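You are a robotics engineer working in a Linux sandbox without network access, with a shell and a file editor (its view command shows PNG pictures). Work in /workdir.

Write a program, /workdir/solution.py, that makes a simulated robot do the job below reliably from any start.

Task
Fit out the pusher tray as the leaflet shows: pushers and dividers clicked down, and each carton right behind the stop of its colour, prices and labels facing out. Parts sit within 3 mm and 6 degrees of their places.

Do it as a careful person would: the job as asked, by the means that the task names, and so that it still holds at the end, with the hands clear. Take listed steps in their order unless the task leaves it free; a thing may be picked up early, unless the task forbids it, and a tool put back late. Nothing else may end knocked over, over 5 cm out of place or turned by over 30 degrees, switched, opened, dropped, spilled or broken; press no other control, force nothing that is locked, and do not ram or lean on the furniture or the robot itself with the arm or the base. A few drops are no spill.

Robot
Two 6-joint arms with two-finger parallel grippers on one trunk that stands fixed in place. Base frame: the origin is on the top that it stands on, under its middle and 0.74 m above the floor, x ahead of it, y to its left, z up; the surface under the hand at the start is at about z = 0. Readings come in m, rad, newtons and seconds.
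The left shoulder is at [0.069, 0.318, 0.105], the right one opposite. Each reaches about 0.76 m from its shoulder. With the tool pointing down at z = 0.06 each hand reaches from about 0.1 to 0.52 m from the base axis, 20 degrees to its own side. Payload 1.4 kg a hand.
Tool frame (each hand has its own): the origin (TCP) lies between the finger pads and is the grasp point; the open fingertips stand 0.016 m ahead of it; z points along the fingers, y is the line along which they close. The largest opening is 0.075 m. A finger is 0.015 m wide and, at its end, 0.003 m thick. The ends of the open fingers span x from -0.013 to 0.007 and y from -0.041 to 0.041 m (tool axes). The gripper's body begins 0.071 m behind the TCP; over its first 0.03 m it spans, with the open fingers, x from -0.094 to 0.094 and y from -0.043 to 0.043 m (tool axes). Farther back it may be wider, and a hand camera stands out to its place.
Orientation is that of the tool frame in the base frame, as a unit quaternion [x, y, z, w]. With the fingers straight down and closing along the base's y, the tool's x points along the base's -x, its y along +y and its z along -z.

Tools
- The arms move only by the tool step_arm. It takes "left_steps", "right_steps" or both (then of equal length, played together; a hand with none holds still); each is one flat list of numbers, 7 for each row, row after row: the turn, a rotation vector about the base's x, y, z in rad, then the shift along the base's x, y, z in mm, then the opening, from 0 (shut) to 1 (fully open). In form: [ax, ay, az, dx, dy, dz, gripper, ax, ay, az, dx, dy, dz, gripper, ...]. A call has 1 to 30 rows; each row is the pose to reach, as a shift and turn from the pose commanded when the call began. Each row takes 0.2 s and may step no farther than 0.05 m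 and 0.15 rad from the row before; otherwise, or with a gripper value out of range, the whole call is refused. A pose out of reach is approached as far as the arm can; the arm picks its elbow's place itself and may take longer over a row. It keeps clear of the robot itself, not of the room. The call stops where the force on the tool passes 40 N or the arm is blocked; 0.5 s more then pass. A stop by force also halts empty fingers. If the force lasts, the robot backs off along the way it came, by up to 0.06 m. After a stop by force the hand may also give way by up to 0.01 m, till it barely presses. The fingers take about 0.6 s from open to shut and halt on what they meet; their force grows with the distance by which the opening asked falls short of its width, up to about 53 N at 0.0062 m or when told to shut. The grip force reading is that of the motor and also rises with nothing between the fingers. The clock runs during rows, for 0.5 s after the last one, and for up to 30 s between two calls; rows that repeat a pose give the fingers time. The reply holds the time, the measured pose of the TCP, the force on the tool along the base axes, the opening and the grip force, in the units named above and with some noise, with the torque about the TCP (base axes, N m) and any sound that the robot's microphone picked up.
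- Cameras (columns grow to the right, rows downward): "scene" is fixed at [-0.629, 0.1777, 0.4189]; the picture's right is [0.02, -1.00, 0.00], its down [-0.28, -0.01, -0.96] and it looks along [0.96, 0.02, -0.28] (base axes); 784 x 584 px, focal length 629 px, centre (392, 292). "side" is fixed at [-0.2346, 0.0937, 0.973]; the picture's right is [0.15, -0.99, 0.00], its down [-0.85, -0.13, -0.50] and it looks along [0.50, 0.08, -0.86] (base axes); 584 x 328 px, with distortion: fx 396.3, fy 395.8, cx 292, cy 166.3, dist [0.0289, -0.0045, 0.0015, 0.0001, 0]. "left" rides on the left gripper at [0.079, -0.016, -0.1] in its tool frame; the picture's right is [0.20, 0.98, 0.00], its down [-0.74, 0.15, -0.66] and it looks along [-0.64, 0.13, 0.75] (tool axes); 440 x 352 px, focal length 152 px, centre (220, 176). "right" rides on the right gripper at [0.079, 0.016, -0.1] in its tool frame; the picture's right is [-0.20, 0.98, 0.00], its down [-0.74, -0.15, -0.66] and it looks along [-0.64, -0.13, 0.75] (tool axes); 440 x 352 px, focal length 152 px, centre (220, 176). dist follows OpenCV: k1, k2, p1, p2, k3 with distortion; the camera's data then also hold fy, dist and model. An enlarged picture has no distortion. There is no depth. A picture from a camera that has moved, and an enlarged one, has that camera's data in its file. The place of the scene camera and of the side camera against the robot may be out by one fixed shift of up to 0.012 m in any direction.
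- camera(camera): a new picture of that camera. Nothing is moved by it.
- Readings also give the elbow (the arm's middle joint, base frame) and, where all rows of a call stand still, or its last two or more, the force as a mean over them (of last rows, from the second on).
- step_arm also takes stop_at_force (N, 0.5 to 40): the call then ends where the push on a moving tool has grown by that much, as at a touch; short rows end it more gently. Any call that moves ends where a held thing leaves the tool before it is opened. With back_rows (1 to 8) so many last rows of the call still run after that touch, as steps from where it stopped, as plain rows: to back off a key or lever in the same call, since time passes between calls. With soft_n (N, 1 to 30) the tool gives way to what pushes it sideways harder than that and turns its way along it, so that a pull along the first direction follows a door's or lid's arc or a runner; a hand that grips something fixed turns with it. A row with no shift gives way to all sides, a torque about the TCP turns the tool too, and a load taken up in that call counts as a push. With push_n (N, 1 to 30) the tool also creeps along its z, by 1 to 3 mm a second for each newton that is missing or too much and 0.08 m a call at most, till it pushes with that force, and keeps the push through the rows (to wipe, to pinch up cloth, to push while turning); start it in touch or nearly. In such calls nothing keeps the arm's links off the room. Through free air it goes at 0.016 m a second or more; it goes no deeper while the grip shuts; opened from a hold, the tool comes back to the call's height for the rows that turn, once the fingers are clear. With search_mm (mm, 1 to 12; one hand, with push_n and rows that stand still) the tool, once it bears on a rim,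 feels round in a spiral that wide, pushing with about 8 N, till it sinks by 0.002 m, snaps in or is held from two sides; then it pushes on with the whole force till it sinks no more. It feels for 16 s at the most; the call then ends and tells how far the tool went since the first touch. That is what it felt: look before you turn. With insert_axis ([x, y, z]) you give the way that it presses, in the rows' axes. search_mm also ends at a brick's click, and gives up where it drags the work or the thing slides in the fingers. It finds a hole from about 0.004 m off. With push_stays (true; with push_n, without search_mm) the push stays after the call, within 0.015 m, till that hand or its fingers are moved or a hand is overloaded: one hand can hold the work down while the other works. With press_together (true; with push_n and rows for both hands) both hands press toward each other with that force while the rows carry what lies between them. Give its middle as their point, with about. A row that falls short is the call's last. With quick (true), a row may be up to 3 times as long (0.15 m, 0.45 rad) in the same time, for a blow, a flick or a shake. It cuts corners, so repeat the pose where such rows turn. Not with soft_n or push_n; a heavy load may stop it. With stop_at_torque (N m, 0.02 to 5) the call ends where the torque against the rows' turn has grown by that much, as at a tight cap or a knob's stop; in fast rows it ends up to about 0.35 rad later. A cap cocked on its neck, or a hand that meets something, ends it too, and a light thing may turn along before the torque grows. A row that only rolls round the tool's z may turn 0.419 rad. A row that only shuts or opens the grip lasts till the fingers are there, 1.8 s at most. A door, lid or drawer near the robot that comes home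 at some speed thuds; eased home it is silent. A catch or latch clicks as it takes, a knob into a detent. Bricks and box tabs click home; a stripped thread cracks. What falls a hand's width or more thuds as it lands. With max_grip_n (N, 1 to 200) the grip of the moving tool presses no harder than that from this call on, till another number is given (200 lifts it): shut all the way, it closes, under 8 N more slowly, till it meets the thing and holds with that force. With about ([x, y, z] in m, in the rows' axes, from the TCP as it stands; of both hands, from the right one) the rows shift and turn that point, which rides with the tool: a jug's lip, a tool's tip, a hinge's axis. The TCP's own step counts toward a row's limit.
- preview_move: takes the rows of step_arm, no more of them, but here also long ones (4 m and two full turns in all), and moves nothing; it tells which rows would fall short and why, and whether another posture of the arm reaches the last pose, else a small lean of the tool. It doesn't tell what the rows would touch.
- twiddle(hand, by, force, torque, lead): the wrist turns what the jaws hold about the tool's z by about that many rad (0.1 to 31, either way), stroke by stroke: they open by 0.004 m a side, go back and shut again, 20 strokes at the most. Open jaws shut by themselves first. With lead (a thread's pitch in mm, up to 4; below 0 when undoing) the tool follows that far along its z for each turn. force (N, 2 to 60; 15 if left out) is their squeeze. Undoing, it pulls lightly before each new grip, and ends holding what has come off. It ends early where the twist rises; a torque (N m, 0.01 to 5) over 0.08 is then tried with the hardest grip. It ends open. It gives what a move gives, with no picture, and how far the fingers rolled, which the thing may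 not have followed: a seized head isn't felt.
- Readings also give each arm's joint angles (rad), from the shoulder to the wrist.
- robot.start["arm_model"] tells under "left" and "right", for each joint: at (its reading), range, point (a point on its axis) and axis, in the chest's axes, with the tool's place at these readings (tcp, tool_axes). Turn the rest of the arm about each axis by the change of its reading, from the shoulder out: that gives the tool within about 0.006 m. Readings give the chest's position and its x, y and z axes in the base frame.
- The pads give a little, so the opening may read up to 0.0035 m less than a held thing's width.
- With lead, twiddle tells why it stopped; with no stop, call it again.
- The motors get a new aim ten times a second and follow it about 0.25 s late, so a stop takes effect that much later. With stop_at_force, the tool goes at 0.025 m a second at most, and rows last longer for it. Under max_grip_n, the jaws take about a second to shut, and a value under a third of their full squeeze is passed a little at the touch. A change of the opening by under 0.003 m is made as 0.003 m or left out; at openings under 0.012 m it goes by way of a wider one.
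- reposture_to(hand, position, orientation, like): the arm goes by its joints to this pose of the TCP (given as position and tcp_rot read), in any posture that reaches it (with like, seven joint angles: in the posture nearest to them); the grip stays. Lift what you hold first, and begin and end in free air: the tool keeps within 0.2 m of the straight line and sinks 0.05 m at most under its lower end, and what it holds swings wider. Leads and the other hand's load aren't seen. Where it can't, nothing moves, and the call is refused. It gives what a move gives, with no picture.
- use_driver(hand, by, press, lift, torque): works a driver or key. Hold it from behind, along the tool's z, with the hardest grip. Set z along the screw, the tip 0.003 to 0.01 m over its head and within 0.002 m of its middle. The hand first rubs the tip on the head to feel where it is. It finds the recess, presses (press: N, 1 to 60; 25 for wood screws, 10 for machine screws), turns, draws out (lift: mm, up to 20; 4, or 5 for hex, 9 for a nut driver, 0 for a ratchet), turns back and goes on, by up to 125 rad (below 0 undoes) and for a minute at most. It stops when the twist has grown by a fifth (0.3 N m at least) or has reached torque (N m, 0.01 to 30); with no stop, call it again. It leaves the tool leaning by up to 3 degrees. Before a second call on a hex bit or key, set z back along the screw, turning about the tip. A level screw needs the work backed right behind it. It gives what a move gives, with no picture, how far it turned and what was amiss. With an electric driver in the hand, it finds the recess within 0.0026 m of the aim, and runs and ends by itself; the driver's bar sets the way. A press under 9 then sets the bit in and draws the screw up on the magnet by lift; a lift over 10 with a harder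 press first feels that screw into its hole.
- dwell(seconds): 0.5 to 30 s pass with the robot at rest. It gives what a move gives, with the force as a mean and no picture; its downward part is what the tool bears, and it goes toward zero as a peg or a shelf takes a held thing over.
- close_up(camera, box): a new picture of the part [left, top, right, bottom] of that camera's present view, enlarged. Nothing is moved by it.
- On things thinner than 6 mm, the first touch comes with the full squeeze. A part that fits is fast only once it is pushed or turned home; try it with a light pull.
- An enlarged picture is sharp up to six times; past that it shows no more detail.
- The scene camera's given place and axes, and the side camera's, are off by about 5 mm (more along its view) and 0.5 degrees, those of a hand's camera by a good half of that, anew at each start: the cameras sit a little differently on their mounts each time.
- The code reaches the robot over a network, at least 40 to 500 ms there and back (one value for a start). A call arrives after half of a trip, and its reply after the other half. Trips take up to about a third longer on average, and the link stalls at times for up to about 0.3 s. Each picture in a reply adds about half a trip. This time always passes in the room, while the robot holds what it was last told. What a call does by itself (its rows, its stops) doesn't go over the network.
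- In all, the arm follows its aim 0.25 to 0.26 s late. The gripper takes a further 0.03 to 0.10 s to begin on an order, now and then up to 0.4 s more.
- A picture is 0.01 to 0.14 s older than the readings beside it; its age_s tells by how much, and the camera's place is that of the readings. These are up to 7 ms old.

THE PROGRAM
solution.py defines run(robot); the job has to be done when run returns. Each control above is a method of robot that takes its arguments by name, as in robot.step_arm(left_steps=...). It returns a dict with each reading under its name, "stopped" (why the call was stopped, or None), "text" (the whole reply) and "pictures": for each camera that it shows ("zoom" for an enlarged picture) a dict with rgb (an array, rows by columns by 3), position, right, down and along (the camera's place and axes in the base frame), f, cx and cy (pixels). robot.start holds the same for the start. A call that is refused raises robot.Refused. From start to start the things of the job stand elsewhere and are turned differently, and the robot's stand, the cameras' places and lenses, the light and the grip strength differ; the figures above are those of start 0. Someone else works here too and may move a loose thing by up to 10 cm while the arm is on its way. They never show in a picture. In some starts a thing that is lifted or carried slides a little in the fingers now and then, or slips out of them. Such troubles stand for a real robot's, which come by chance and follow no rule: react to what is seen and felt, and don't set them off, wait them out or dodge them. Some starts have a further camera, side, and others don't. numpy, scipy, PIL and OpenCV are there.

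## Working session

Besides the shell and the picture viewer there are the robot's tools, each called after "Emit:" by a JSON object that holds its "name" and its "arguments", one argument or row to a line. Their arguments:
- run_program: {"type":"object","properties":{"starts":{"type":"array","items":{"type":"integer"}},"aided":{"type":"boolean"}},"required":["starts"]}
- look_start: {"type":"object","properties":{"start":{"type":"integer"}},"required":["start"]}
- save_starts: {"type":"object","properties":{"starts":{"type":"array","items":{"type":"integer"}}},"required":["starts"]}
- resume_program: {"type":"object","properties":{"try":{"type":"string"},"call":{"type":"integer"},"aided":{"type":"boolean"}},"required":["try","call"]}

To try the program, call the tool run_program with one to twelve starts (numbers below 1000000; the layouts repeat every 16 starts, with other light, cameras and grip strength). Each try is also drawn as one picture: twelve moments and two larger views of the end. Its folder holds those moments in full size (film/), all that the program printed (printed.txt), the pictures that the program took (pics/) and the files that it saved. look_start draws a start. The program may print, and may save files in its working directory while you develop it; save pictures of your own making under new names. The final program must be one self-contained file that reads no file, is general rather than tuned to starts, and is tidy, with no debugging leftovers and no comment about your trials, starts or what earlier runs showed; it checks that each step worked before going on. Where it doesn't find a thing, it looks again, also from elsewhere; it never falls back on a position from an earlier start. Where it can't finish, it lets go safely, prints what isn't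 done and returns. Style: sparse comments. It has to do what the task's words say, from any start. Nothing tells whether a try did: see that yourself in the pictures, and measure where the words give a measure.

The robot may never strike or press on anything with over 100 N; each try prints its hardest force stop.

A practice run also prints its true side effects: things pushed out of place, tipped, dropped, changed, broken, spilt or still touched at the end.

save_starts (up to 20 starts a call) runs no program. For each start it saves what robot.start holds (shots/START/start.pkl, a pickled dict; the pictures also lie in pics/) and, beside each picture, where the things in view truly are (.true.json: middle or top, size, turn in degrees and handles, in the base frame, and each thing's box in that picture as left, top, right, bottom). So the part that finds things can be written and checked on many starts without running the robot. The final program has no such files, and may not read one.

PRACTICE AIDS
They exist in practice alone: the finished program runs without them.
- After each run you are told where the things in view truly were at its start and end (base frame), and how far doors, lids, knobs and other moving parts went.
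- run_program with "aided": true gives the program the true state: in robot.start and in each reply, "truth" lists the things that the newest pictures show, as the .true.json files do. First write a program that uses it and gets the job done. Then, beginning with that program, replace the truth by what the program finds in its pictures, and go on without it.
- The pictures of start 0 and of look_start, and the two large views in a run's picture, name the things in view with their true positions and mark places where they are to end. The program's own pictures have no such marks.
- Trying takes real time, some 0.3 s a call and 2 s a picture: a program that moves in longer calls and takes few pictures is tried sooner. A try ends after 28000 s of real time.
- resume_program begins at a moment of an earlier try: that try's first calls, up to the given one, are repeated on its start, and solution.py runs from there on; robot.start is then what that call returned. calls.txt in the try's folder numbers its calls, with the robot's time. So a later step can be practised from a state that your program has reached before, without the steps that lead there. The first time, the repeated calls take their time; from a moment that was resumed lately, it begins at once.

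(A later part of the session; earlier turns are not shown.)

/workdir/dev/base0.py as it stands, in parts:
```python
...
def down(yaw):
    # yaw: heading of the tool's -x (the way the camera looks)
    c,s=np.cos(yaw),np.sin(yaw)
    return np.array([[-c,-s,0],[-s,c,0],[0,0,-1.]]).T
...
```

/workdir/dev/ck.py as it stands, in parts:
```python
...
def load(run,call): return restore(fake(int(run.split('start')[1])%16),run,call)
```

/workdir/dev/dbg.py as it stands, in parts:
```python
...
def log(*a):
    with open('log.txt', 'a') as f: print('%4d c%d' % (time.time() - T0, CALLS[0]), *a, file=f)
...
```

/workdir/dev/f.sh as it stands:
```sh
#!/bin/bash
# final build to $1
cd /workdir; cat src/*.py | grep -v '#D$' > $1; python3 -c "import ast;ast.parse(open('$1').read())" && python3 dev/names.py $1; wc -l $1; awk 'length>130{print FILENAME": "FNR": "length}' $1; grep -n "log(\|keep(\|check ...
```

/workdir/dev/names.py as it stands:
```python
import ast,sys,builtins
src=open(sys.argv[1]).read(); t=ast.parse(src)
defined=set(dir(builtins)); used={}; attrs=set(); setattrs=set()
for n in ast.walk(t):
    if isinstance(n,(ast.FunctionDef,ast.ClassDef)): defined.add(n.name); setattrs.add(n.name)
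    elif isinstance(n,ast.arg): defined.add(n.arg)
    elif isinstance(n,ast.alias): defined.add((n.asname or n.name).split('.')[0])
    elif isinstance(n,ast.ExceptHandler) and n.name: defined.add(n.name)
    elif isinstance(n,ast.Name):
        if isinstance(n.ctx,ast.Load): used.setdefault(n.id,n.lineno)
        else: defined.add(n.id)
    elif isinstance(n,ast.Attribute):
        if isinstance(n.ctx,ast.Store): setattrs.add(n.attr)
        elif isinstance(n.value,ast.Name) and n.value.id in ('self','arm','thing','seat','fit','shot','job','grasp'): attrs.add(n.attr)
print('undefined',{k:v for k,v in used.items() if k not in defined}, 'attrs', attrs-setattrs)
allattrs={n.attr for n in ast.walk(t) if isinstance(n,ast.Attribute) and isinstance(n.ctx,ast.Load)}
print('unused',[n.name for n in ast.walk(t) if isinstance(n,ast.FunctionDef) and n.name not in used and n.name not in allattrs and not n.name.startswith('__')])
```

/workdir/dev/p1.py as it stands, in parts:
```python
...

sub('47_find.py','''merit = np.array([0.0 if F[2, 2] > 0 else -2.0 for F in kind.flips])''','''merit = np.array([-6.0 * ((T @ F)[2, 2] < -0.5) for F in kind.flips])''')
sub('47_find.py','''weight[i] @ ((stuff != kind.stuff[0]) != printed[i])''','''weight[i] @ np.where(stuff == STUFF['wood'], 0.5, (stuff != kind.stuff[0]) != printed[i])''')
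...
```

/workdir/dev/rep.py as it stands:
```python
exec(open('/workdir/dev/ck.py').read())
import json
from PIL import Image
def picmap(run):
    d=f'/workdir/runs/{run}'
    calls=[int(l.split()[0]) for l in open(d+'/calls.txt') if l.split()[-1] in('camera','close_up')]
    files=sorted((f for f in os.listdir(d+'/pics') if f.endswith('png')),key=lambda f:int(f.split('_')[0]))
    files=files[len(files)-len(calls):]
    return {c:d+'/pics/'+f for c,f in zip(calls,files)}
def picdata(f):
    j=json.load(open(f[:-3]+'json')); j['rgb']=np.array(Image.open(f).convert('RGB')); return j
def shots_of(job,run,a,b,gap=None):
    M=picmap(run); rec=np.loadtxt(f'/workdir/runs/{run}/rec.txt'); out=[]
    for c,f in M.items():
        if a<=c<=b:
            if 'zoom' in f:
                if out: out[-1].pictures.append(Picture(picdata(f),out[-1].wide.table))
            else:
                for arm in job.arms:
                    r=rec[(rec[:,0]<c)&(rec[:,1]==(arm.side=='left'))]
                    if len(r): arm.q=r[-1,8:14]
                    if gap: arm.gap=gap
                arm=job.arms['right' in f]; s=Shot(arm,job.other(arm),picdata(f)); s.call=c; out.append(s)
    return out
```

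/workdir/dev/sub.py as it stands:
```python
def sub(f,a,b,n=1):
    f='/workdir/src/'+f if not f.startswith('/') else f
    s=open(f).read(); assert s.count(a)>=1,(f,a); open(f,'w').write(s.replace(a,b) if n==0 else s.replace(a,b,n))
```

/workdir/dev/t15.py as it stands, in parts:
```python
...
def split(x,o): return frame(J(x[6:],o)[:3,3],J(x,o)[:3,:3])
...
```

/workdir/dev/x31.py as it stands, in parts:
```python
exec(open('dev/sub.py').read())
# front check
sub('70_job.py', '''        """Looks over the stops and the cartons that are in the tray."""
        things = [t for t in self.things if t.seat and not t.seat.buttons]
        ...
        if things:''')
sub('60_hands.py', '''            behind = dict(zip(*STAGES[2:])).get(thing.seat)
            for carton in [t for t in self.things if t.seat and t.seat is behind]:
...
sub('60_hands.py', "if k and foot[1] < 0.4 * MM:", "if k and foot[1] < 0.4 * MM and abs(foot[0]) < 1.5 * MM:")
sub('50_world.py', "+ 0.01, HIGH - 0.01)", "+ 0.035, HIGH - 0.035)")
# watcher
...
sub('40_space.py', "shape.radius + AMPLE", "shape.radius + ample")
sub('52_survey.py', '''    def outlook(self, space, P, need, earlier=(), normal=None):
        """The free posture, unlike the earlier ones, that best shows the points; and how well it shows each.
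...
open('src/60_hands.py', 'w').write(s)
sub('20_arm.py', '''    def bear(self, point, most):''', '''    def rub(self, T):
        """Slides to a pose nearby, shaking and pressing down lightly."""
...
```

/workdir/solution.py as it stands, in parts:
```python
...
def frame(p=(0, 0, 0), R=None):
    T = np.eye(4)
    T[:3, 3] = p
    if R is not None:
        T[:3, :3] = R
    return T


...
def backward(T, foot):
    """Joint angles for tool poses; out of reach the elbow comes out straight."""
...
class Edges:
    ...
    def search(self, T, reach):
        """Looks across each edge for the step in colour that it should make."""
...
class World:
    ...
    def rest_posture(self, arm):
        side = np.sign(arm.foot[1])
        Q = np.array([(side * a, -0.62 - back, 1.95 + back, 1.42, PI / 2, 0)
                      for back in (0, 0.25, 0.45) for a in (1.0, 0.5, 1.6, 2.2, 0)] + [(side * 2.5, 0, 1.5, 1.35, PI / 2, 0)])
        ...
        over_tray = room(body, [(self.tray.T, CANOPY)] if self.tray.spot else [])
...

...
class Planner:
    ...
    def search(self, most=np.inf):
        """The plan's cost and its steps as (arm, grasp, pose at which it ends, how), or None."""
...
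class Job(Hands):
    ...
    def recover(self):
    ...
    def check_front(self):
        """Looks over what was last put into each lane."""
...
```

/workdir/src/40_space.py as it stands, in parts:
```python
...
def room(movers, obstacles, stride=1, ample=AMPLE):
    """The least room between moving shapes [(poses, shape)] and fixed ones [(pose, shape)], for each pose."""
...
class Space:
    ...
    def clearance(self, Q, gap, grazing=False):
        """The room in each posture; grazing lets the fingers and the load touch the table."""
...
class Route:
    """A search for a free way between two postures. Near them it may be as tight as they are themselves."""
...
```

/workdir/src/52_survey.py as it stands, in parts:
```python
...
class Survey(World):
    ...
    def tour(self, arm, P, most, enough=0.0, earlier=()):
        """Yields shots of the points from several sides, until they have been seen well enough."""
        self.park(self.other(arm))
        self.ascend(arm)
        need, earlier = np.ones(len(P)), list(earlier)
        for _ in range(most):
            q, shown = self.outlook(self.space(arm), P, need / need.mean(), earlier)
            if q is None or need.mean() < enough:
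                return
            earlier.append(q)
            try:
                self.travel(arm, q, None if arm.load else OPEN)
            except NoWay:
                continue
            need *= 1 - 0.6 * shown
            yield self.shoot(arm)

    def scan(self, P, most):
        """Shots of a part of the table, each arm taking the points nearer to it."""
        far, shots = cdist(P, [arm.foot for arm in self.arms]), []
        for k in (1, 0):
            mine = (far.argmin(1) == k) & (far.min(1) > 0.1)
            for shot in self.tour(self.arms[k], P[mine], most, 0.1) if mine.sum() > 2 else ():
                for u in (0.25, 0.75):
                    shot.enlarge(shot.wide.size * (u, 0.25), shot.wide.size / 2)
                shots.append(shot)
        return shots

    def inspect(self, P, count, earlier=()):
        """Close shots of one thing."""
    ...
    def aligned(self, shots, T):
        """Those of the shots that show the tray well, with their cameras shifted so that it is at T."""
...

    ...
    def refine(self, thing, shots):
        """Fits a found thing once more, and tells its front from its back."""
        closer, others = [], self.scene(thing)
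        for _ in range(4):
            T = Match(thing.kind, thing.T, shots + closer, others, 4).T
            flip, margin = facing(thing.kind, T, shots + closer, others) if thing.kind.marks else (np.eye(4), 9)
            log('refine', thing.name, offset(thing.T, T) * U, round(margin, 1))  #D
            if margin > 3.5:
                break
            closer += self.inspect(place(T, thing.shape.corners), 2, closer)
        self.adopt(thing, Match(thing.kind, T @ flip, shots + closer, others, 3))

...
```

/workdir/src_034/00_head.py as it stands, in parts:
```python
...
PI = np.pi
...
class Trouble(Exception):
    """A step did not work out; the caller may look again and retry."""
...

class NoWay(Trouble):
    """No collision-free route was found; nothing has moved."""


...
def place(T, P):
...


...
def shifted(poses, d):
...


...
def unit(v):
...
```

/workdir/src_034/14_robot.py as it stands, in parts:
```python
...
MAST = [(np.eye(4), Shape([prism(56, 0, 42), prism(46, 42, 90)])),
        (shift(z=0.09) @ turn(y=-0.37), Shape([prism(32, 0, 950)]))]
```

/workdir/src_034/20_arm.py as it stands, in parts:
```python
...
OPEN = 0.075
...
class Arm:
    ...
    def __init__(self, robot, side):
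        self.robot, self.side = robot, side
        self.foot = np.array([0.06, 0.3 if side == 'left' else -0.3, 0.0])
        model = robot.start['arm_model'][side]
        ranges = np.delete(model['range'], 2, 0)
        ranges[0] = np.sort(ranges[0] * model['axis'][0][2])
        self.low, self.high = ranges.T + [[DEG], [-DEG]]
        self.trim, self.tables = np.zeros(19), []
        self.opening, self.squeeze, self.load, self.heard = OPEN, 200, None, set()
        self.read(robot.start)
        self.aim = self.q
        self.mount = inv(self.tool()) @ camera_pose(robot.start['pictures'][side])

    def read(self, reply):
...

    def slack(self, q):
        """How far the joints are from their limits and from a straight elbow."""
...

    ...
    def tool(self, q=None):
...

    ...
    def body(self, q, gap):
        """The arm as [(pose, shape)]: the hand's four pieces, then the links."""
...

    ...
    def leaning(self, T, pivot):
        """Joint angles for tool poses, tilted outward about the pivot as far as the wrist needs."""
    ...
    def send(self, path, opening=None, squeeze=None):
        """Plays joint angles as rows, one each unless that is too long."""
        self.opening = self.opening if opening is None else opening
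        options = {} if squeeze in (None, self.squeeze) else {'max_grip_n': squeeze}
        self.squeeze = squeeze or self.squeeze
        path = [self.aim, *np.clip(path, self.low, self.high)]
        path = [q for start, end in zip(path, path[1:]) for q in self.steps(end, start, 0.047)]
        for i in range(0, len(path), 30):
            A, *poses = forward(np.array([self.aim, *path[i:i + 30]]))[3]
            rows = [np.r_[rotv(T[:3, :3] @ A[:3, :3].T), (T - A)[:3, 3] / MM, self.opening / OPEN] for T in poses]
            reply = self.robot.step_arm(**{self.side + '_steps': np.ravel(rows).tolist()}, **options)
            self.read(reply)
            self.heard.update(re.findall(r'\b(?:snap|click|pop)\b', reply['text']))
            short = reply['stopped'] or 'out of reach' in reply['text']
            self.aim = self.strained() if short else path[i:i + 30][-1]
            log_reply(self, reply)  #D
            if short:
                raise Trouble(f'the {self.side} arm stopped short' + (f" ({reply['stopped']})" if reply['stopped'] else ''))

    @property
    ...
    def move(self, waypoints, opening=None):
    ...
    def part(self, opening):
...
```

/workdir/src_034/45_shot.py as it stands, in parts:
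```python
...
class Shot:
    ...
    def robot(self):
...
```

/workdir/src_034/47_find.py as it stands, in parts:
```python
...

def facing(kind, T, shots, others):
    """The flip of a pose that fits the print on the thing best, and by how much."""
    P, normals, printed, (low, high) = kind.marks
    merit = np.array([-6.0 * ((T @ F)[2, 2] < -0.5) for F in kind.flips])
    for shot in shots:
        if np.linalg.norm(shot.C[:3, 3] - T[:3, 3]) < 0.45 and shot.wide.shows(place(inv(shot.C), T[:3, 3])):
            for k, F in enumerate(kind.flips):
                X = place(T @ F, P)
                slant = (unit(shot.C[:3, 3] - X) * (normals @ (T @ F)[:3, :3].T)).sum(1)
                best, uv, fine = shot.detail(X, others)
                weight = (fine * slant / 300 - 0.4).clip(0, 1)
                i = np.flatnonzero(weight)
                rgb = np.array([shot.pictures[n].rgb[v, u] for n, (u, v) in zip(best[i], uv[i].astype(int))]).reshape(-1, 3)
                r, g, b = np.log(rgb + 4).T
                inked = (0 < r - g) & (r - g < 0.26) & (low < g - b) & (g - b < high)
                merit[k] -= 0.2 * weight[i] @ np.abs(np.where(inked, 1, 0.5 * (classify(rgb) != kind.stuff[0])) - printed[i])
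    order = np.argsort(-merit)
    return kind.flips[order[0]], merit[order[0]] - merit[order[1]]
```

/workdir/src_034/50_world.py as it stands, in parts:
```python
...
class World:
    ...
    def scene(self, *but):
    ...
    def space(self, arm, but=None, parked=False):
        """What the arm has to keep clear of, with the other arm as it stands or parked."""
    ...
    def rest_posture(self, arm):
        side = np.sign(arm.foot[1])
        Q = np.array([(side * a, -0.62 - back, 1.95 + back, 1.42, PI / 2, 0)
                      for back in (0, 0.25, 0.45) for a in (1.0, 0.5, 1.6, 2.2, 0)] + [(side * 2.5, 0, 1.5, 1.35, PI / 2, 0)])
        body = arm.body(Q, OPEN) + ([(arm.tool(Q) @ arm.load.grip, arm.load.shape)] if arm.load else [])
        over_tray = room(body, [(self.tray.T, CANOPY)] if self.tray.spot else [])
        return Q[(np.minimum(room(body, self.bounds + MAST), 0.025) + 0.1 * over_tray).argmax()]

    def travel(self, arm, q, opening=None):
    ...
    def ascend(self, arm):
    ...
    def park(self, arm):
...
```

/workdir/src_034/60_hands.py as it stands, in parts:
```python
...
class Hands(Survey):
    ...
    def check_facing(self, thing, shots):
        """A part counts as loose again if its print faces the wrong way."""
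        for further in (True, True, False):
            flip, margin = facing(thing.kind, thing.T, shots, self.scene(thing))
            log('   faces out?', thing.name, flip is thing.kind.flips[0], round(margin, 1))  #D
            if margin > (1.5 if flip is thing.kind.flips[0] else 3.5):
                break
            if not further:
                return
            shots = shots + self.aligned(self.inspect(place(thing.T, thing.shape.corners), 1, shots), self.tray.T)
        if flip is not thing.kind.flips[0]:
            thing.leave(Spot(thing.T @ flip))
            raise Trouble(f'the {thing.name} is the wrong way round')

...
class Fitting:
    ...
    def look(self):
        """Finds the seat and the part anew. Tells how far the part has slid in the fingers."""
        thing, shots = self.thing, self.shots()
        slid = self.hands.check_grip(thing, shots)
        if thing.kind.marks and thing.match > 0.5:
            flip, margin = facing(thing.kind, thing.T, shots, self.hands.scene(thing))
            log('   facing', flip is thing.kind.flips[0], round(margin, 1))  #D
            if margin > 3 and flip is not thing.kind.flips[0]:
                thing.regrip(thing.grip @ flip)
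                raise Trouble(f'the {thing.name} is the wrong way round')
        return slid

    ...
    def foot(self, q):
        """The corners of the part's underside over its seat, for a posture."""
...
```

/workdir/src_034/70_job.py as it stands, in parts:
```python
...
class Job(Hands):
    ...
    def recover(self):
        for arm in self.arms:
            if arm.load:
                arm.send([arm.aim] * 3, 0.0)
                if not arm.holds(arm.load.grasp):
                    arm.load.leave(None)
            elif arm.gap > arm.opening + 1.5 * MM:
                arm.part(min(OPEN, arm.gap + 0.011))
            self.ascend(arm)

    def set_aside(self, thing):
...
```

```bash
cd /workdir; grep -n "class Trouble" -A12 src/*.py | head -20; python3 - <<'EOF'
exec(open('dev/sub.py').read())
sub('47_find.py','''def facing(kind, T, shots, others):
    """The flip of a pose that fits the print on the thing best, and by how much."""
    P, normals, printed, (low, high) = kind.marks
    merit = np.array([-6.0 * ((T @ F)[2, 2] < -0.5) for F in kind.flips])
''','''def facing(thing, T, shots, others):
    """The flip of a pose that fits the print on the thing best, and its lead over the next best and over the pose itself.

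    A thing that has not been moved yet is hardly upside down."""
    kind, (P, normals, printed, (low, high)) = thing.kind, thing.kind.marks
    merit = (-6.0 if thing.last is None else -0.5) * ((T @ np.array(kind.flips))[:, 2, 2] < -0.5)
''')
sub('47_find.py','return kind.flips[order[0]], merit[order[0]] - merit[order[1]]','return kind.flips[order[0]], merit.max() - merit[order[1]], merit.max() - merit[0]')
sub('52_survey.py','flip, margin = facing(thing.kind, T, shots + closer, others) if thing.kind.marks else (np.eye(4), 9)','flip, margin, _ = facing(thing, T, shots + closer, others) if thing.kind.marks else (np.eye(4), 9, 0)')
sub('60_hands.py','''            flip, margin = facing(thing.kind, thing.T, shots, self.scene(thing))
            log('   faces out?', thing.name, flip is thing.kind.flips[0], round(margin, 1))  #D
            if margin > (1.5 if flip is thing.kind.flips[0] else 3.5):
                break
            if not further:
                return
            shots = shots + self.aligned(self.inspect(place(thing.T, thing.shape.corners), 1, shots), self.tray.T)
        if flip is not thing.kind.flips[0]:
''','''            flip, margin, lead = facing(thing, thing.T, shots, self.scene(thing))
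            log('   faces out?', thing.name, round(margin, 1), round(lead, 1))  #D
            if margin > (3.5 if lead else 1.5) or not further:
                break
            shots = shots + self.aligned(self.inspect(place(thing.T, thing.shape.corners), 1, shots), self.tray.T)
        if lead > 3.5:
''')
sub('60_hands.py','''            flip, margin = facing(thing.kind, thing.T, shots, self.hands.scene(thing))
            log('   facing', flip is thing.kind.flips[0], round(margin, 1))  #D
            if margin > 3 and flip is not thing.kind.flips[0]:
''','''            flip, margin, lead = facing(thing, thing.T, shots, self.hands.scene(thing))
            log('   facing', round(margin, 1), round(lead, 1))  #D
            if margin > 1.5 and lead > 3:
''')
sub('20_arm.py',"self.trim, self.tables = np.zeros(19), []","self.trim, self.tables, self.barred = np.zeros(19), [], []")
sub('20_arm.py','''            if short:
                raise Trouble(f'the {self.side} arm stopped short' + (f" ({reply['stopped']})" if reply['stopped'] else ''))
''','''            if reply['stopped']:
                raise Trouble(f"the {self.side} arm stopped short ({reply['stopped']})")
            if short:
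                self.barred = self.barred[-2:] + [self.q]
                raise Barred(f'the robot does not let its {self.side} arm go on')
''')
sub('50_world.py','''        side = np.sign(arm.foot[1])
        Q = np.array([(side * a, -0.62 - back, 1.95 + back, 1.42, PI / 2, 0)
                      for back in (0, 0.25, 0.45) for a in (1.0, 0.5, 1.6, 2.2, 0)] + [(side * 2.5, 0, 1.5, 1.35, PI / 2, 0)])
''','''        """Out of the way, and far from any posture in which the other arm has been barred."""
        side, other = np.sign(arm.foot[1]), self.other(arm)
        Q = np.array([(side * a, -0.62 - back, 1.95 + back, 1.42, PI / 2, 0)
                      for back in (0, 0.25, 0.45) for a in (1.0, 0.5, 1.6, 2.2, 0)] + [(side * 2.5, 0, 1.5, 1.35, PI / 2, 0)]
                     + [(side * a, 0.25, 1.25, 1.4, PI / 2, 0) for a in (1.6, 2.2) if other.barred])
''')
sub('50_world.py','''        return Q[(np.minimum(room(body, self.bounds + MAST), 0.025) + 0.1 * over_tray).argmax()]
''','''        berth = room(body, [piece for q in other.barred for piece in other.body(q, OPEN)], 3, 0.15)
        return Q[(np.minimum(room(body, self.bounds + MAST), 0.025) + 0.1 * over_tray + 0.05 * berth).argmax()]
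''')
sub('50_world.py','''            self.ascend(arm)
            self.travel(arm, q)
''','''            self.ascend(arm)
            self.travel(arm, q)

    def back_off(self, arm):
        """Takes a short step upward and away from the rest of the robot."""
        other, ways = self.other(arm), 0.035 * unit(Route.rng.normal(size=(40, 3)))
        ways[:, 2] = np.abs(ways[:, 2])
        poses = shifted(arm.tool(), ways)
        Q = arm.leaning(poses, poses[:, :3, 3])
        berth = room(arm.body(Q, arm.gap), other.body(other.q, other.gap) + MAST, 3, 0.2)
        clear = np.min([self.space(arm).clearance(arm.q + t * (Q - arm.q), arm.gap, True) for t in (0.3, 0.6, 1)], axis=0)
        arm.move([Q[(berth + 3 * np.minimum(clear, 0.01) + 0.3 * ways[:, 2] + arm.slack(Q).clip(None, 0)).argmax()]])

    def get_clear(self, arm):
        """Rises after a setback. An arm that has been barred is parked, backing off as often as that takes."""
        for _ in range(6):
            with suppress(Barred):
                self.ascend(arm)
                if arm.barred:
                    self.park(arm)
                return
            with suppress(Barred):
                self.back_off(arm)
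''')
sub('70_job.py','''                arm.part(min(OPEN, arm.gap + 0.011))
            self.ascend(arm)
''','''                arm.part(min(OPEN, arm.gap + 0.011))
            self.get_clear(arm)
''')
import glob,re
for f in glob.glob('src/*.py'):
    s=open(f).read()
    if 'class NoWay' in s:
        s=s.replace('class NoWay','class Barred(Trouble):\n    """The robot keeps an arm from going on, as when it comes too near the other."""\n\n\nclass NoWay',1); open(f,'w').write(s)
EOF
grep -n "class Barred" -B4 -A8 src/*.py | cut -c1-150; cat dev/ck.py | head -30; cat dev/t106.py | head -30
```

```text
src/00_head.py:23:class Trouble(Exception):
src/00_head.py-24-    """A step did not work out; the caller may look again and retry."""
src/00_head.py-25-
src/00_head.py-26-
src/00_head.py-27-class Stuck(Trouble):
src/00_head.py-28-    """No part can be moved as things are believed to stand."""
src/00_head.py-29-
src/00_head.py-30-
src/00_head.py-31-class NoWay(Trouble):
src/00_head.py-32-    """No collision-free route was found; nothing has moved."""
src/00_head.py-33-
src/00_head.py-34-
src/00_head.py-35-# ---------------------------------------------------------------- frames
src/00_head.py-27-class Stuck(Trouble):
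src/00_head.py-28-    """No part can be moved as things are believed to stand."""
src/00_head.py-29-
src/00_head.py-30-
src/00_head.py:31:class Barred(Trouble):
src/00_head.py-32-    """The robot keeps an arm from going on, as when it comes too near the other."""
src/00_head.py-33-
src/00_head.py-34-
src/00_head.py-35-class NoWay(Trouble):
src/00_head.py-36-    """No collision-free route was found; nothing has moved."""
src/00_head.py-37-
src/00_head.py-38-
src/00_head.py-39-# ---------------------------------------------------------------- frames
exec(open('/workdir/dev/env.py').read())
_l=log; exec(open('/workdir/dev/dbg.py').read()); log=_l; log_reply=lambda *a:None
def load(run,call): return restore(fake(int(run.split('start')[1])%16),run,call)
# check_front dry run on recorded shots
exec(open('/workdir/dev/rep.py').read())
def keep(*a): pass
run='033_start116'; L=open(f'/workdir/runs/{run}/log.txt').read().split('\n')
import re
c=[int(re.search(r' c(\d+)',l)[1]) for l in L if 'seated?' in l][-1]; ck=max(int(f[:-4]) for f in os.listdir(f'/workdir/runs/{run}/ck') if int(f[:-4])<c)
job=load(run,ck); shots=shots_of(job,run,ck,c); print(ck,c,len(shots))
job.inspect=lambda P,n,e=():shots[:n]
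try: job.check_front()
except Trouble as e: print(e)
```

View /workdir/v2.png

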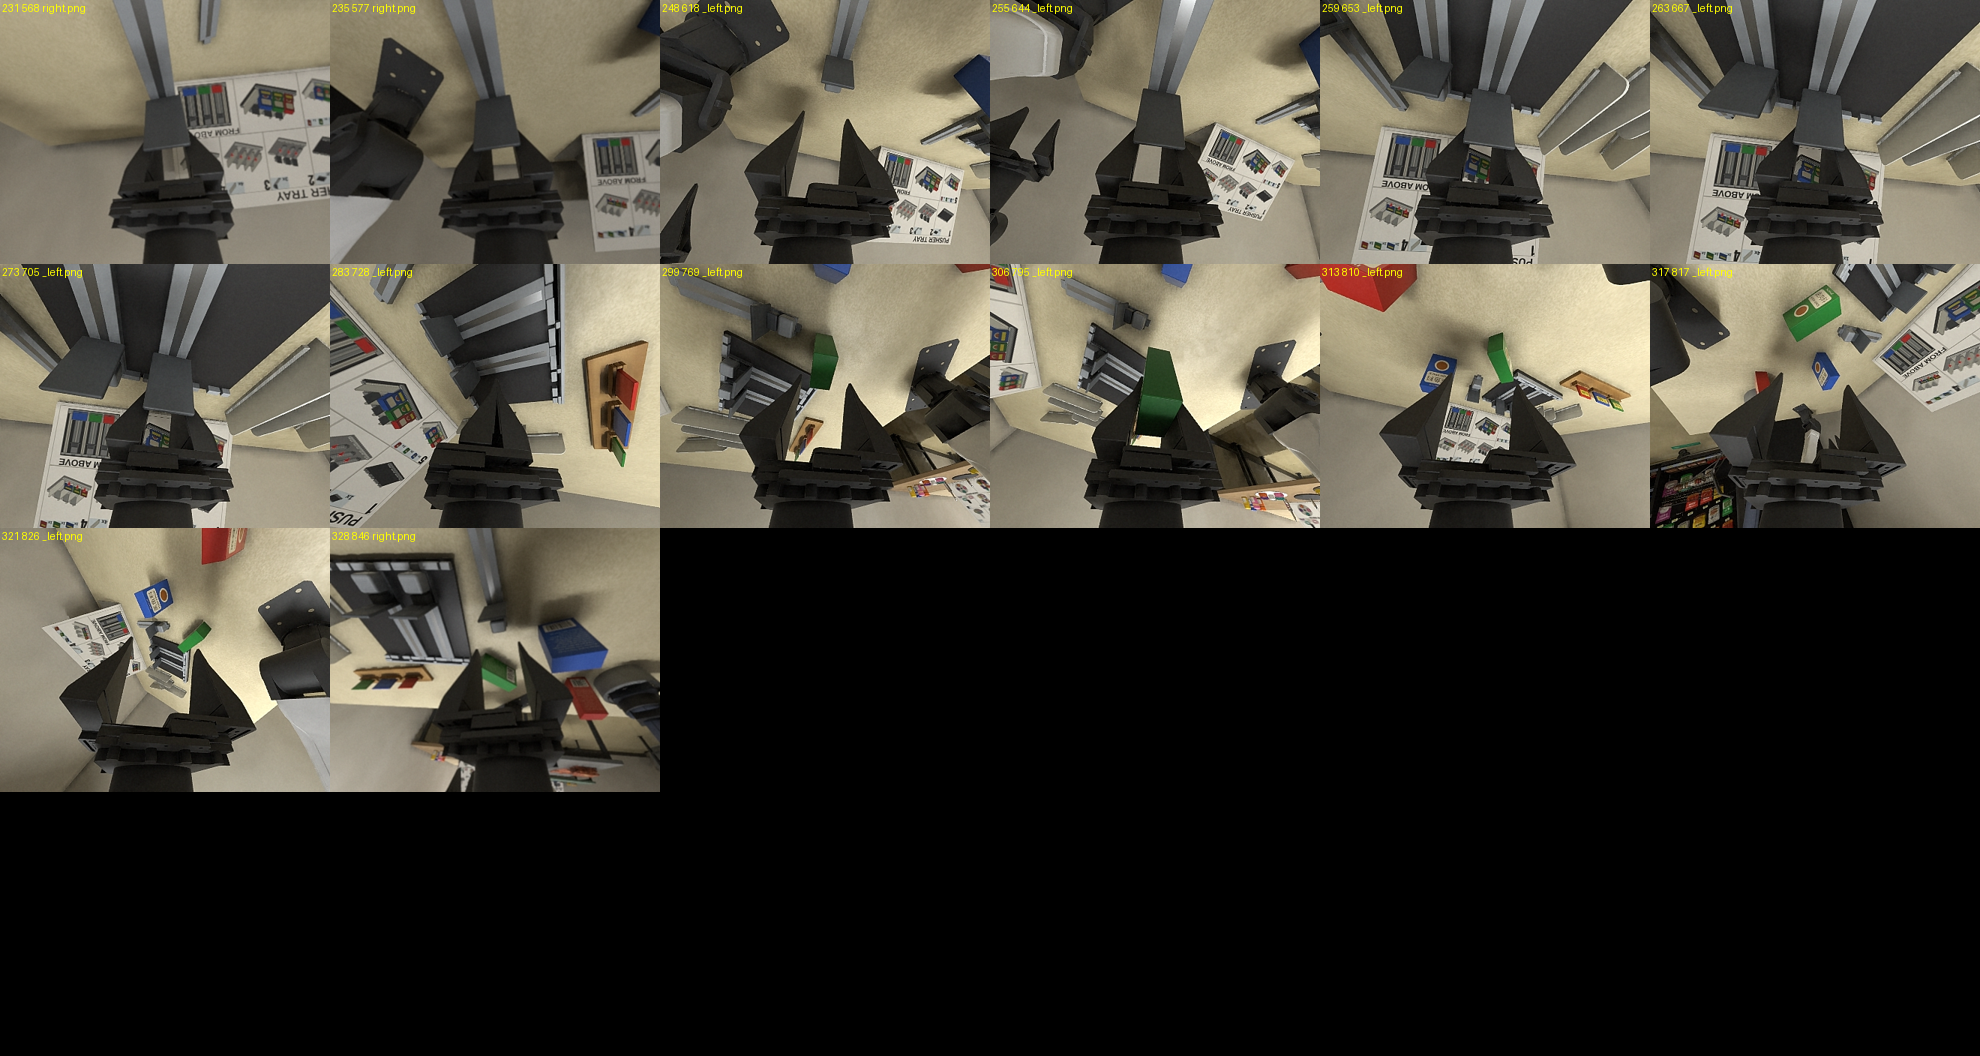

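```bash
cd /workdir; cat > dev/t107.py <<'EOF'
exec(open('/workdir/dev/rep.py').read())
def keep(*a): pass
import re, time
for run in ('033_start116','033_start115','033_start138'):
    L=open(f'/workdir/runs/{run}/log.txt').read().split('\n')
    cs=[int(re.search(r' c(\d+)',l)[1]) for l in L if 'seated?' in l]
    c=cs[-1]; ck=max(int(f[:-4]) for f in os.listdir(f'/workdir/runs/{run}/ck') if int(f[:-4])<c)
    job=load(run,ck); shots=shots_of(job,run,ck,c); print(run,ck,c,len(shots))
    for a in job.arms: a.barred=[]
    job.inspect=lambda P,n,e=():shots[:n]
    try: job.check_front()
    except Trouble as e: print(e)
EOF
cat > dev/t108.py <<'EOF'
exec(open('/workdir/dev/rep.py').read())
def keep(*a): pass
import time
run=[r for r in sorted(os.listdir('/workdir/runs')) if r[:3] in('033','032') and int(r.split('start')[1])%16==14][-1]
ck=sorted(int(f[:-4]) for f in os.listdir(f'/workdir/runs/{run}/ck'))[-1]
job=load(run,ck); L,R=job.arms; print(run,ck)
for a in job.arms: a.barred=[]; a.load=None
L.q=L.aim=job.rest_posture(L); print(L.q)
R.q=R.aim=backward(frame((0.2014,0.1882,0.1151),Rotation.from_quat([0.988,0.006,0.146,-0.053]).as_matrix()),R.foot); R.gap=0.06
berth=lambda a,q: room(a.body(q[None],a.gap),job.other(a).body(job.other(a).q,0.06),3,0.3)[0]
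b0=berth(R,R.q); print('berth',b0)
def sender(a):
    def send(path,opening=None,squeeze=None):
        for q in path:
            if berth(a,q)<min(b0+0.001,berth(a,a.q))-1e-4:
                a.barred=a.barred[-2:]+[a.q]; print('barred',a.side); raise Barred('x')
            a.q=a.aim=q
        print('moved',a.side,a.tool()[:3,3].round(3),round(berth(a,a.q),3))
    return send
for a in job.arms: a.send=sender(a)
R.barred=[R.q]
t=time.time(); job.recover(); print(job.rest_posture(L)); job.park(L); print(room(R.body(R.barred[0][None],0.06),L.body(L.q,0.06),3,0.3), time.time()-t)
job.back_off(R)
EOF
(timeout 100 python3 dev/t107.py > /tmp/a.txt 2>&1 &) ; timeout 100 python3 dev/t108.py 2>&1 | tail -25; sleep 3; grep -v "tray\|seated" /tmp/a.txt | tail -30; dev/f.sh solution.py; awk 'length>130' solution.py | wc -l
```

```text
033_start142 1060
[ 1.  -0.6  1.9  1.4  1.6  0. ]
berth 0.024736803025007248
moved right [0.2 0.2 0.2] 0.037
moved right [ 0.1 -0.4  0.2] 0.148
[1.6 0.2 1.2 1.4 1.6 0. ]
moved left [0.  0.7 0.2] 0.293
[0.1] 0.18715834617614746
moved right [ 0.1 -0.4  0.2] 0.3
033_start116 1001 1009 2
   faces out? red carton 3.5 0.0
   faces out? green carton 4.0 0.0
   faces out? blue carton 4.6 0.0
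033_start115 494 499 1
033_start138 749 791 12
   faces out? red stop 2.2 0.0
   faces out? green carton 3.7 0.0
   faces out? blue stop 0.1 0.0
   faces out? blue stop 0.2 0.0
   faces out? blue stop 0.2 0.0
undefined {} attrs {'RIM', 'WEIGHTS', 'rng', 'SWING', 'CELL', 'RUBS', 'PROBES'}
unused []
2620 solution.py
554:    r, g, b = np.moveaxis(np.log(rgb + 4), -1, 0)
555:    light, warm, red = g - np.log(TABLE[1]), g - b, r - g
564:    warm, red = np.log(c[:, 1] / c[:, 2]), np.log(c[:, 0] / c[:, 1])
636:        depth, rgb = depth.reshape(3, -1), np.log(rgb + 10).reshape(3, -1, 3)
658:        tint = (np.log(colour[:, 2:] / colour[:, :-2]) * unit(hue)[:, None]).sum(2) * (vivid > 0.08)
1283:                r, g, b = np.log(rgb + 4).T
0
```

```bash
cd /workdir; cp solution.py final_036.py; rm -rf src_036; cp -r src src_036; python3 -c "import ast;ast.parse(open('solution.py').read())"; grep -c "#D" solution.py
```

```text
0
```

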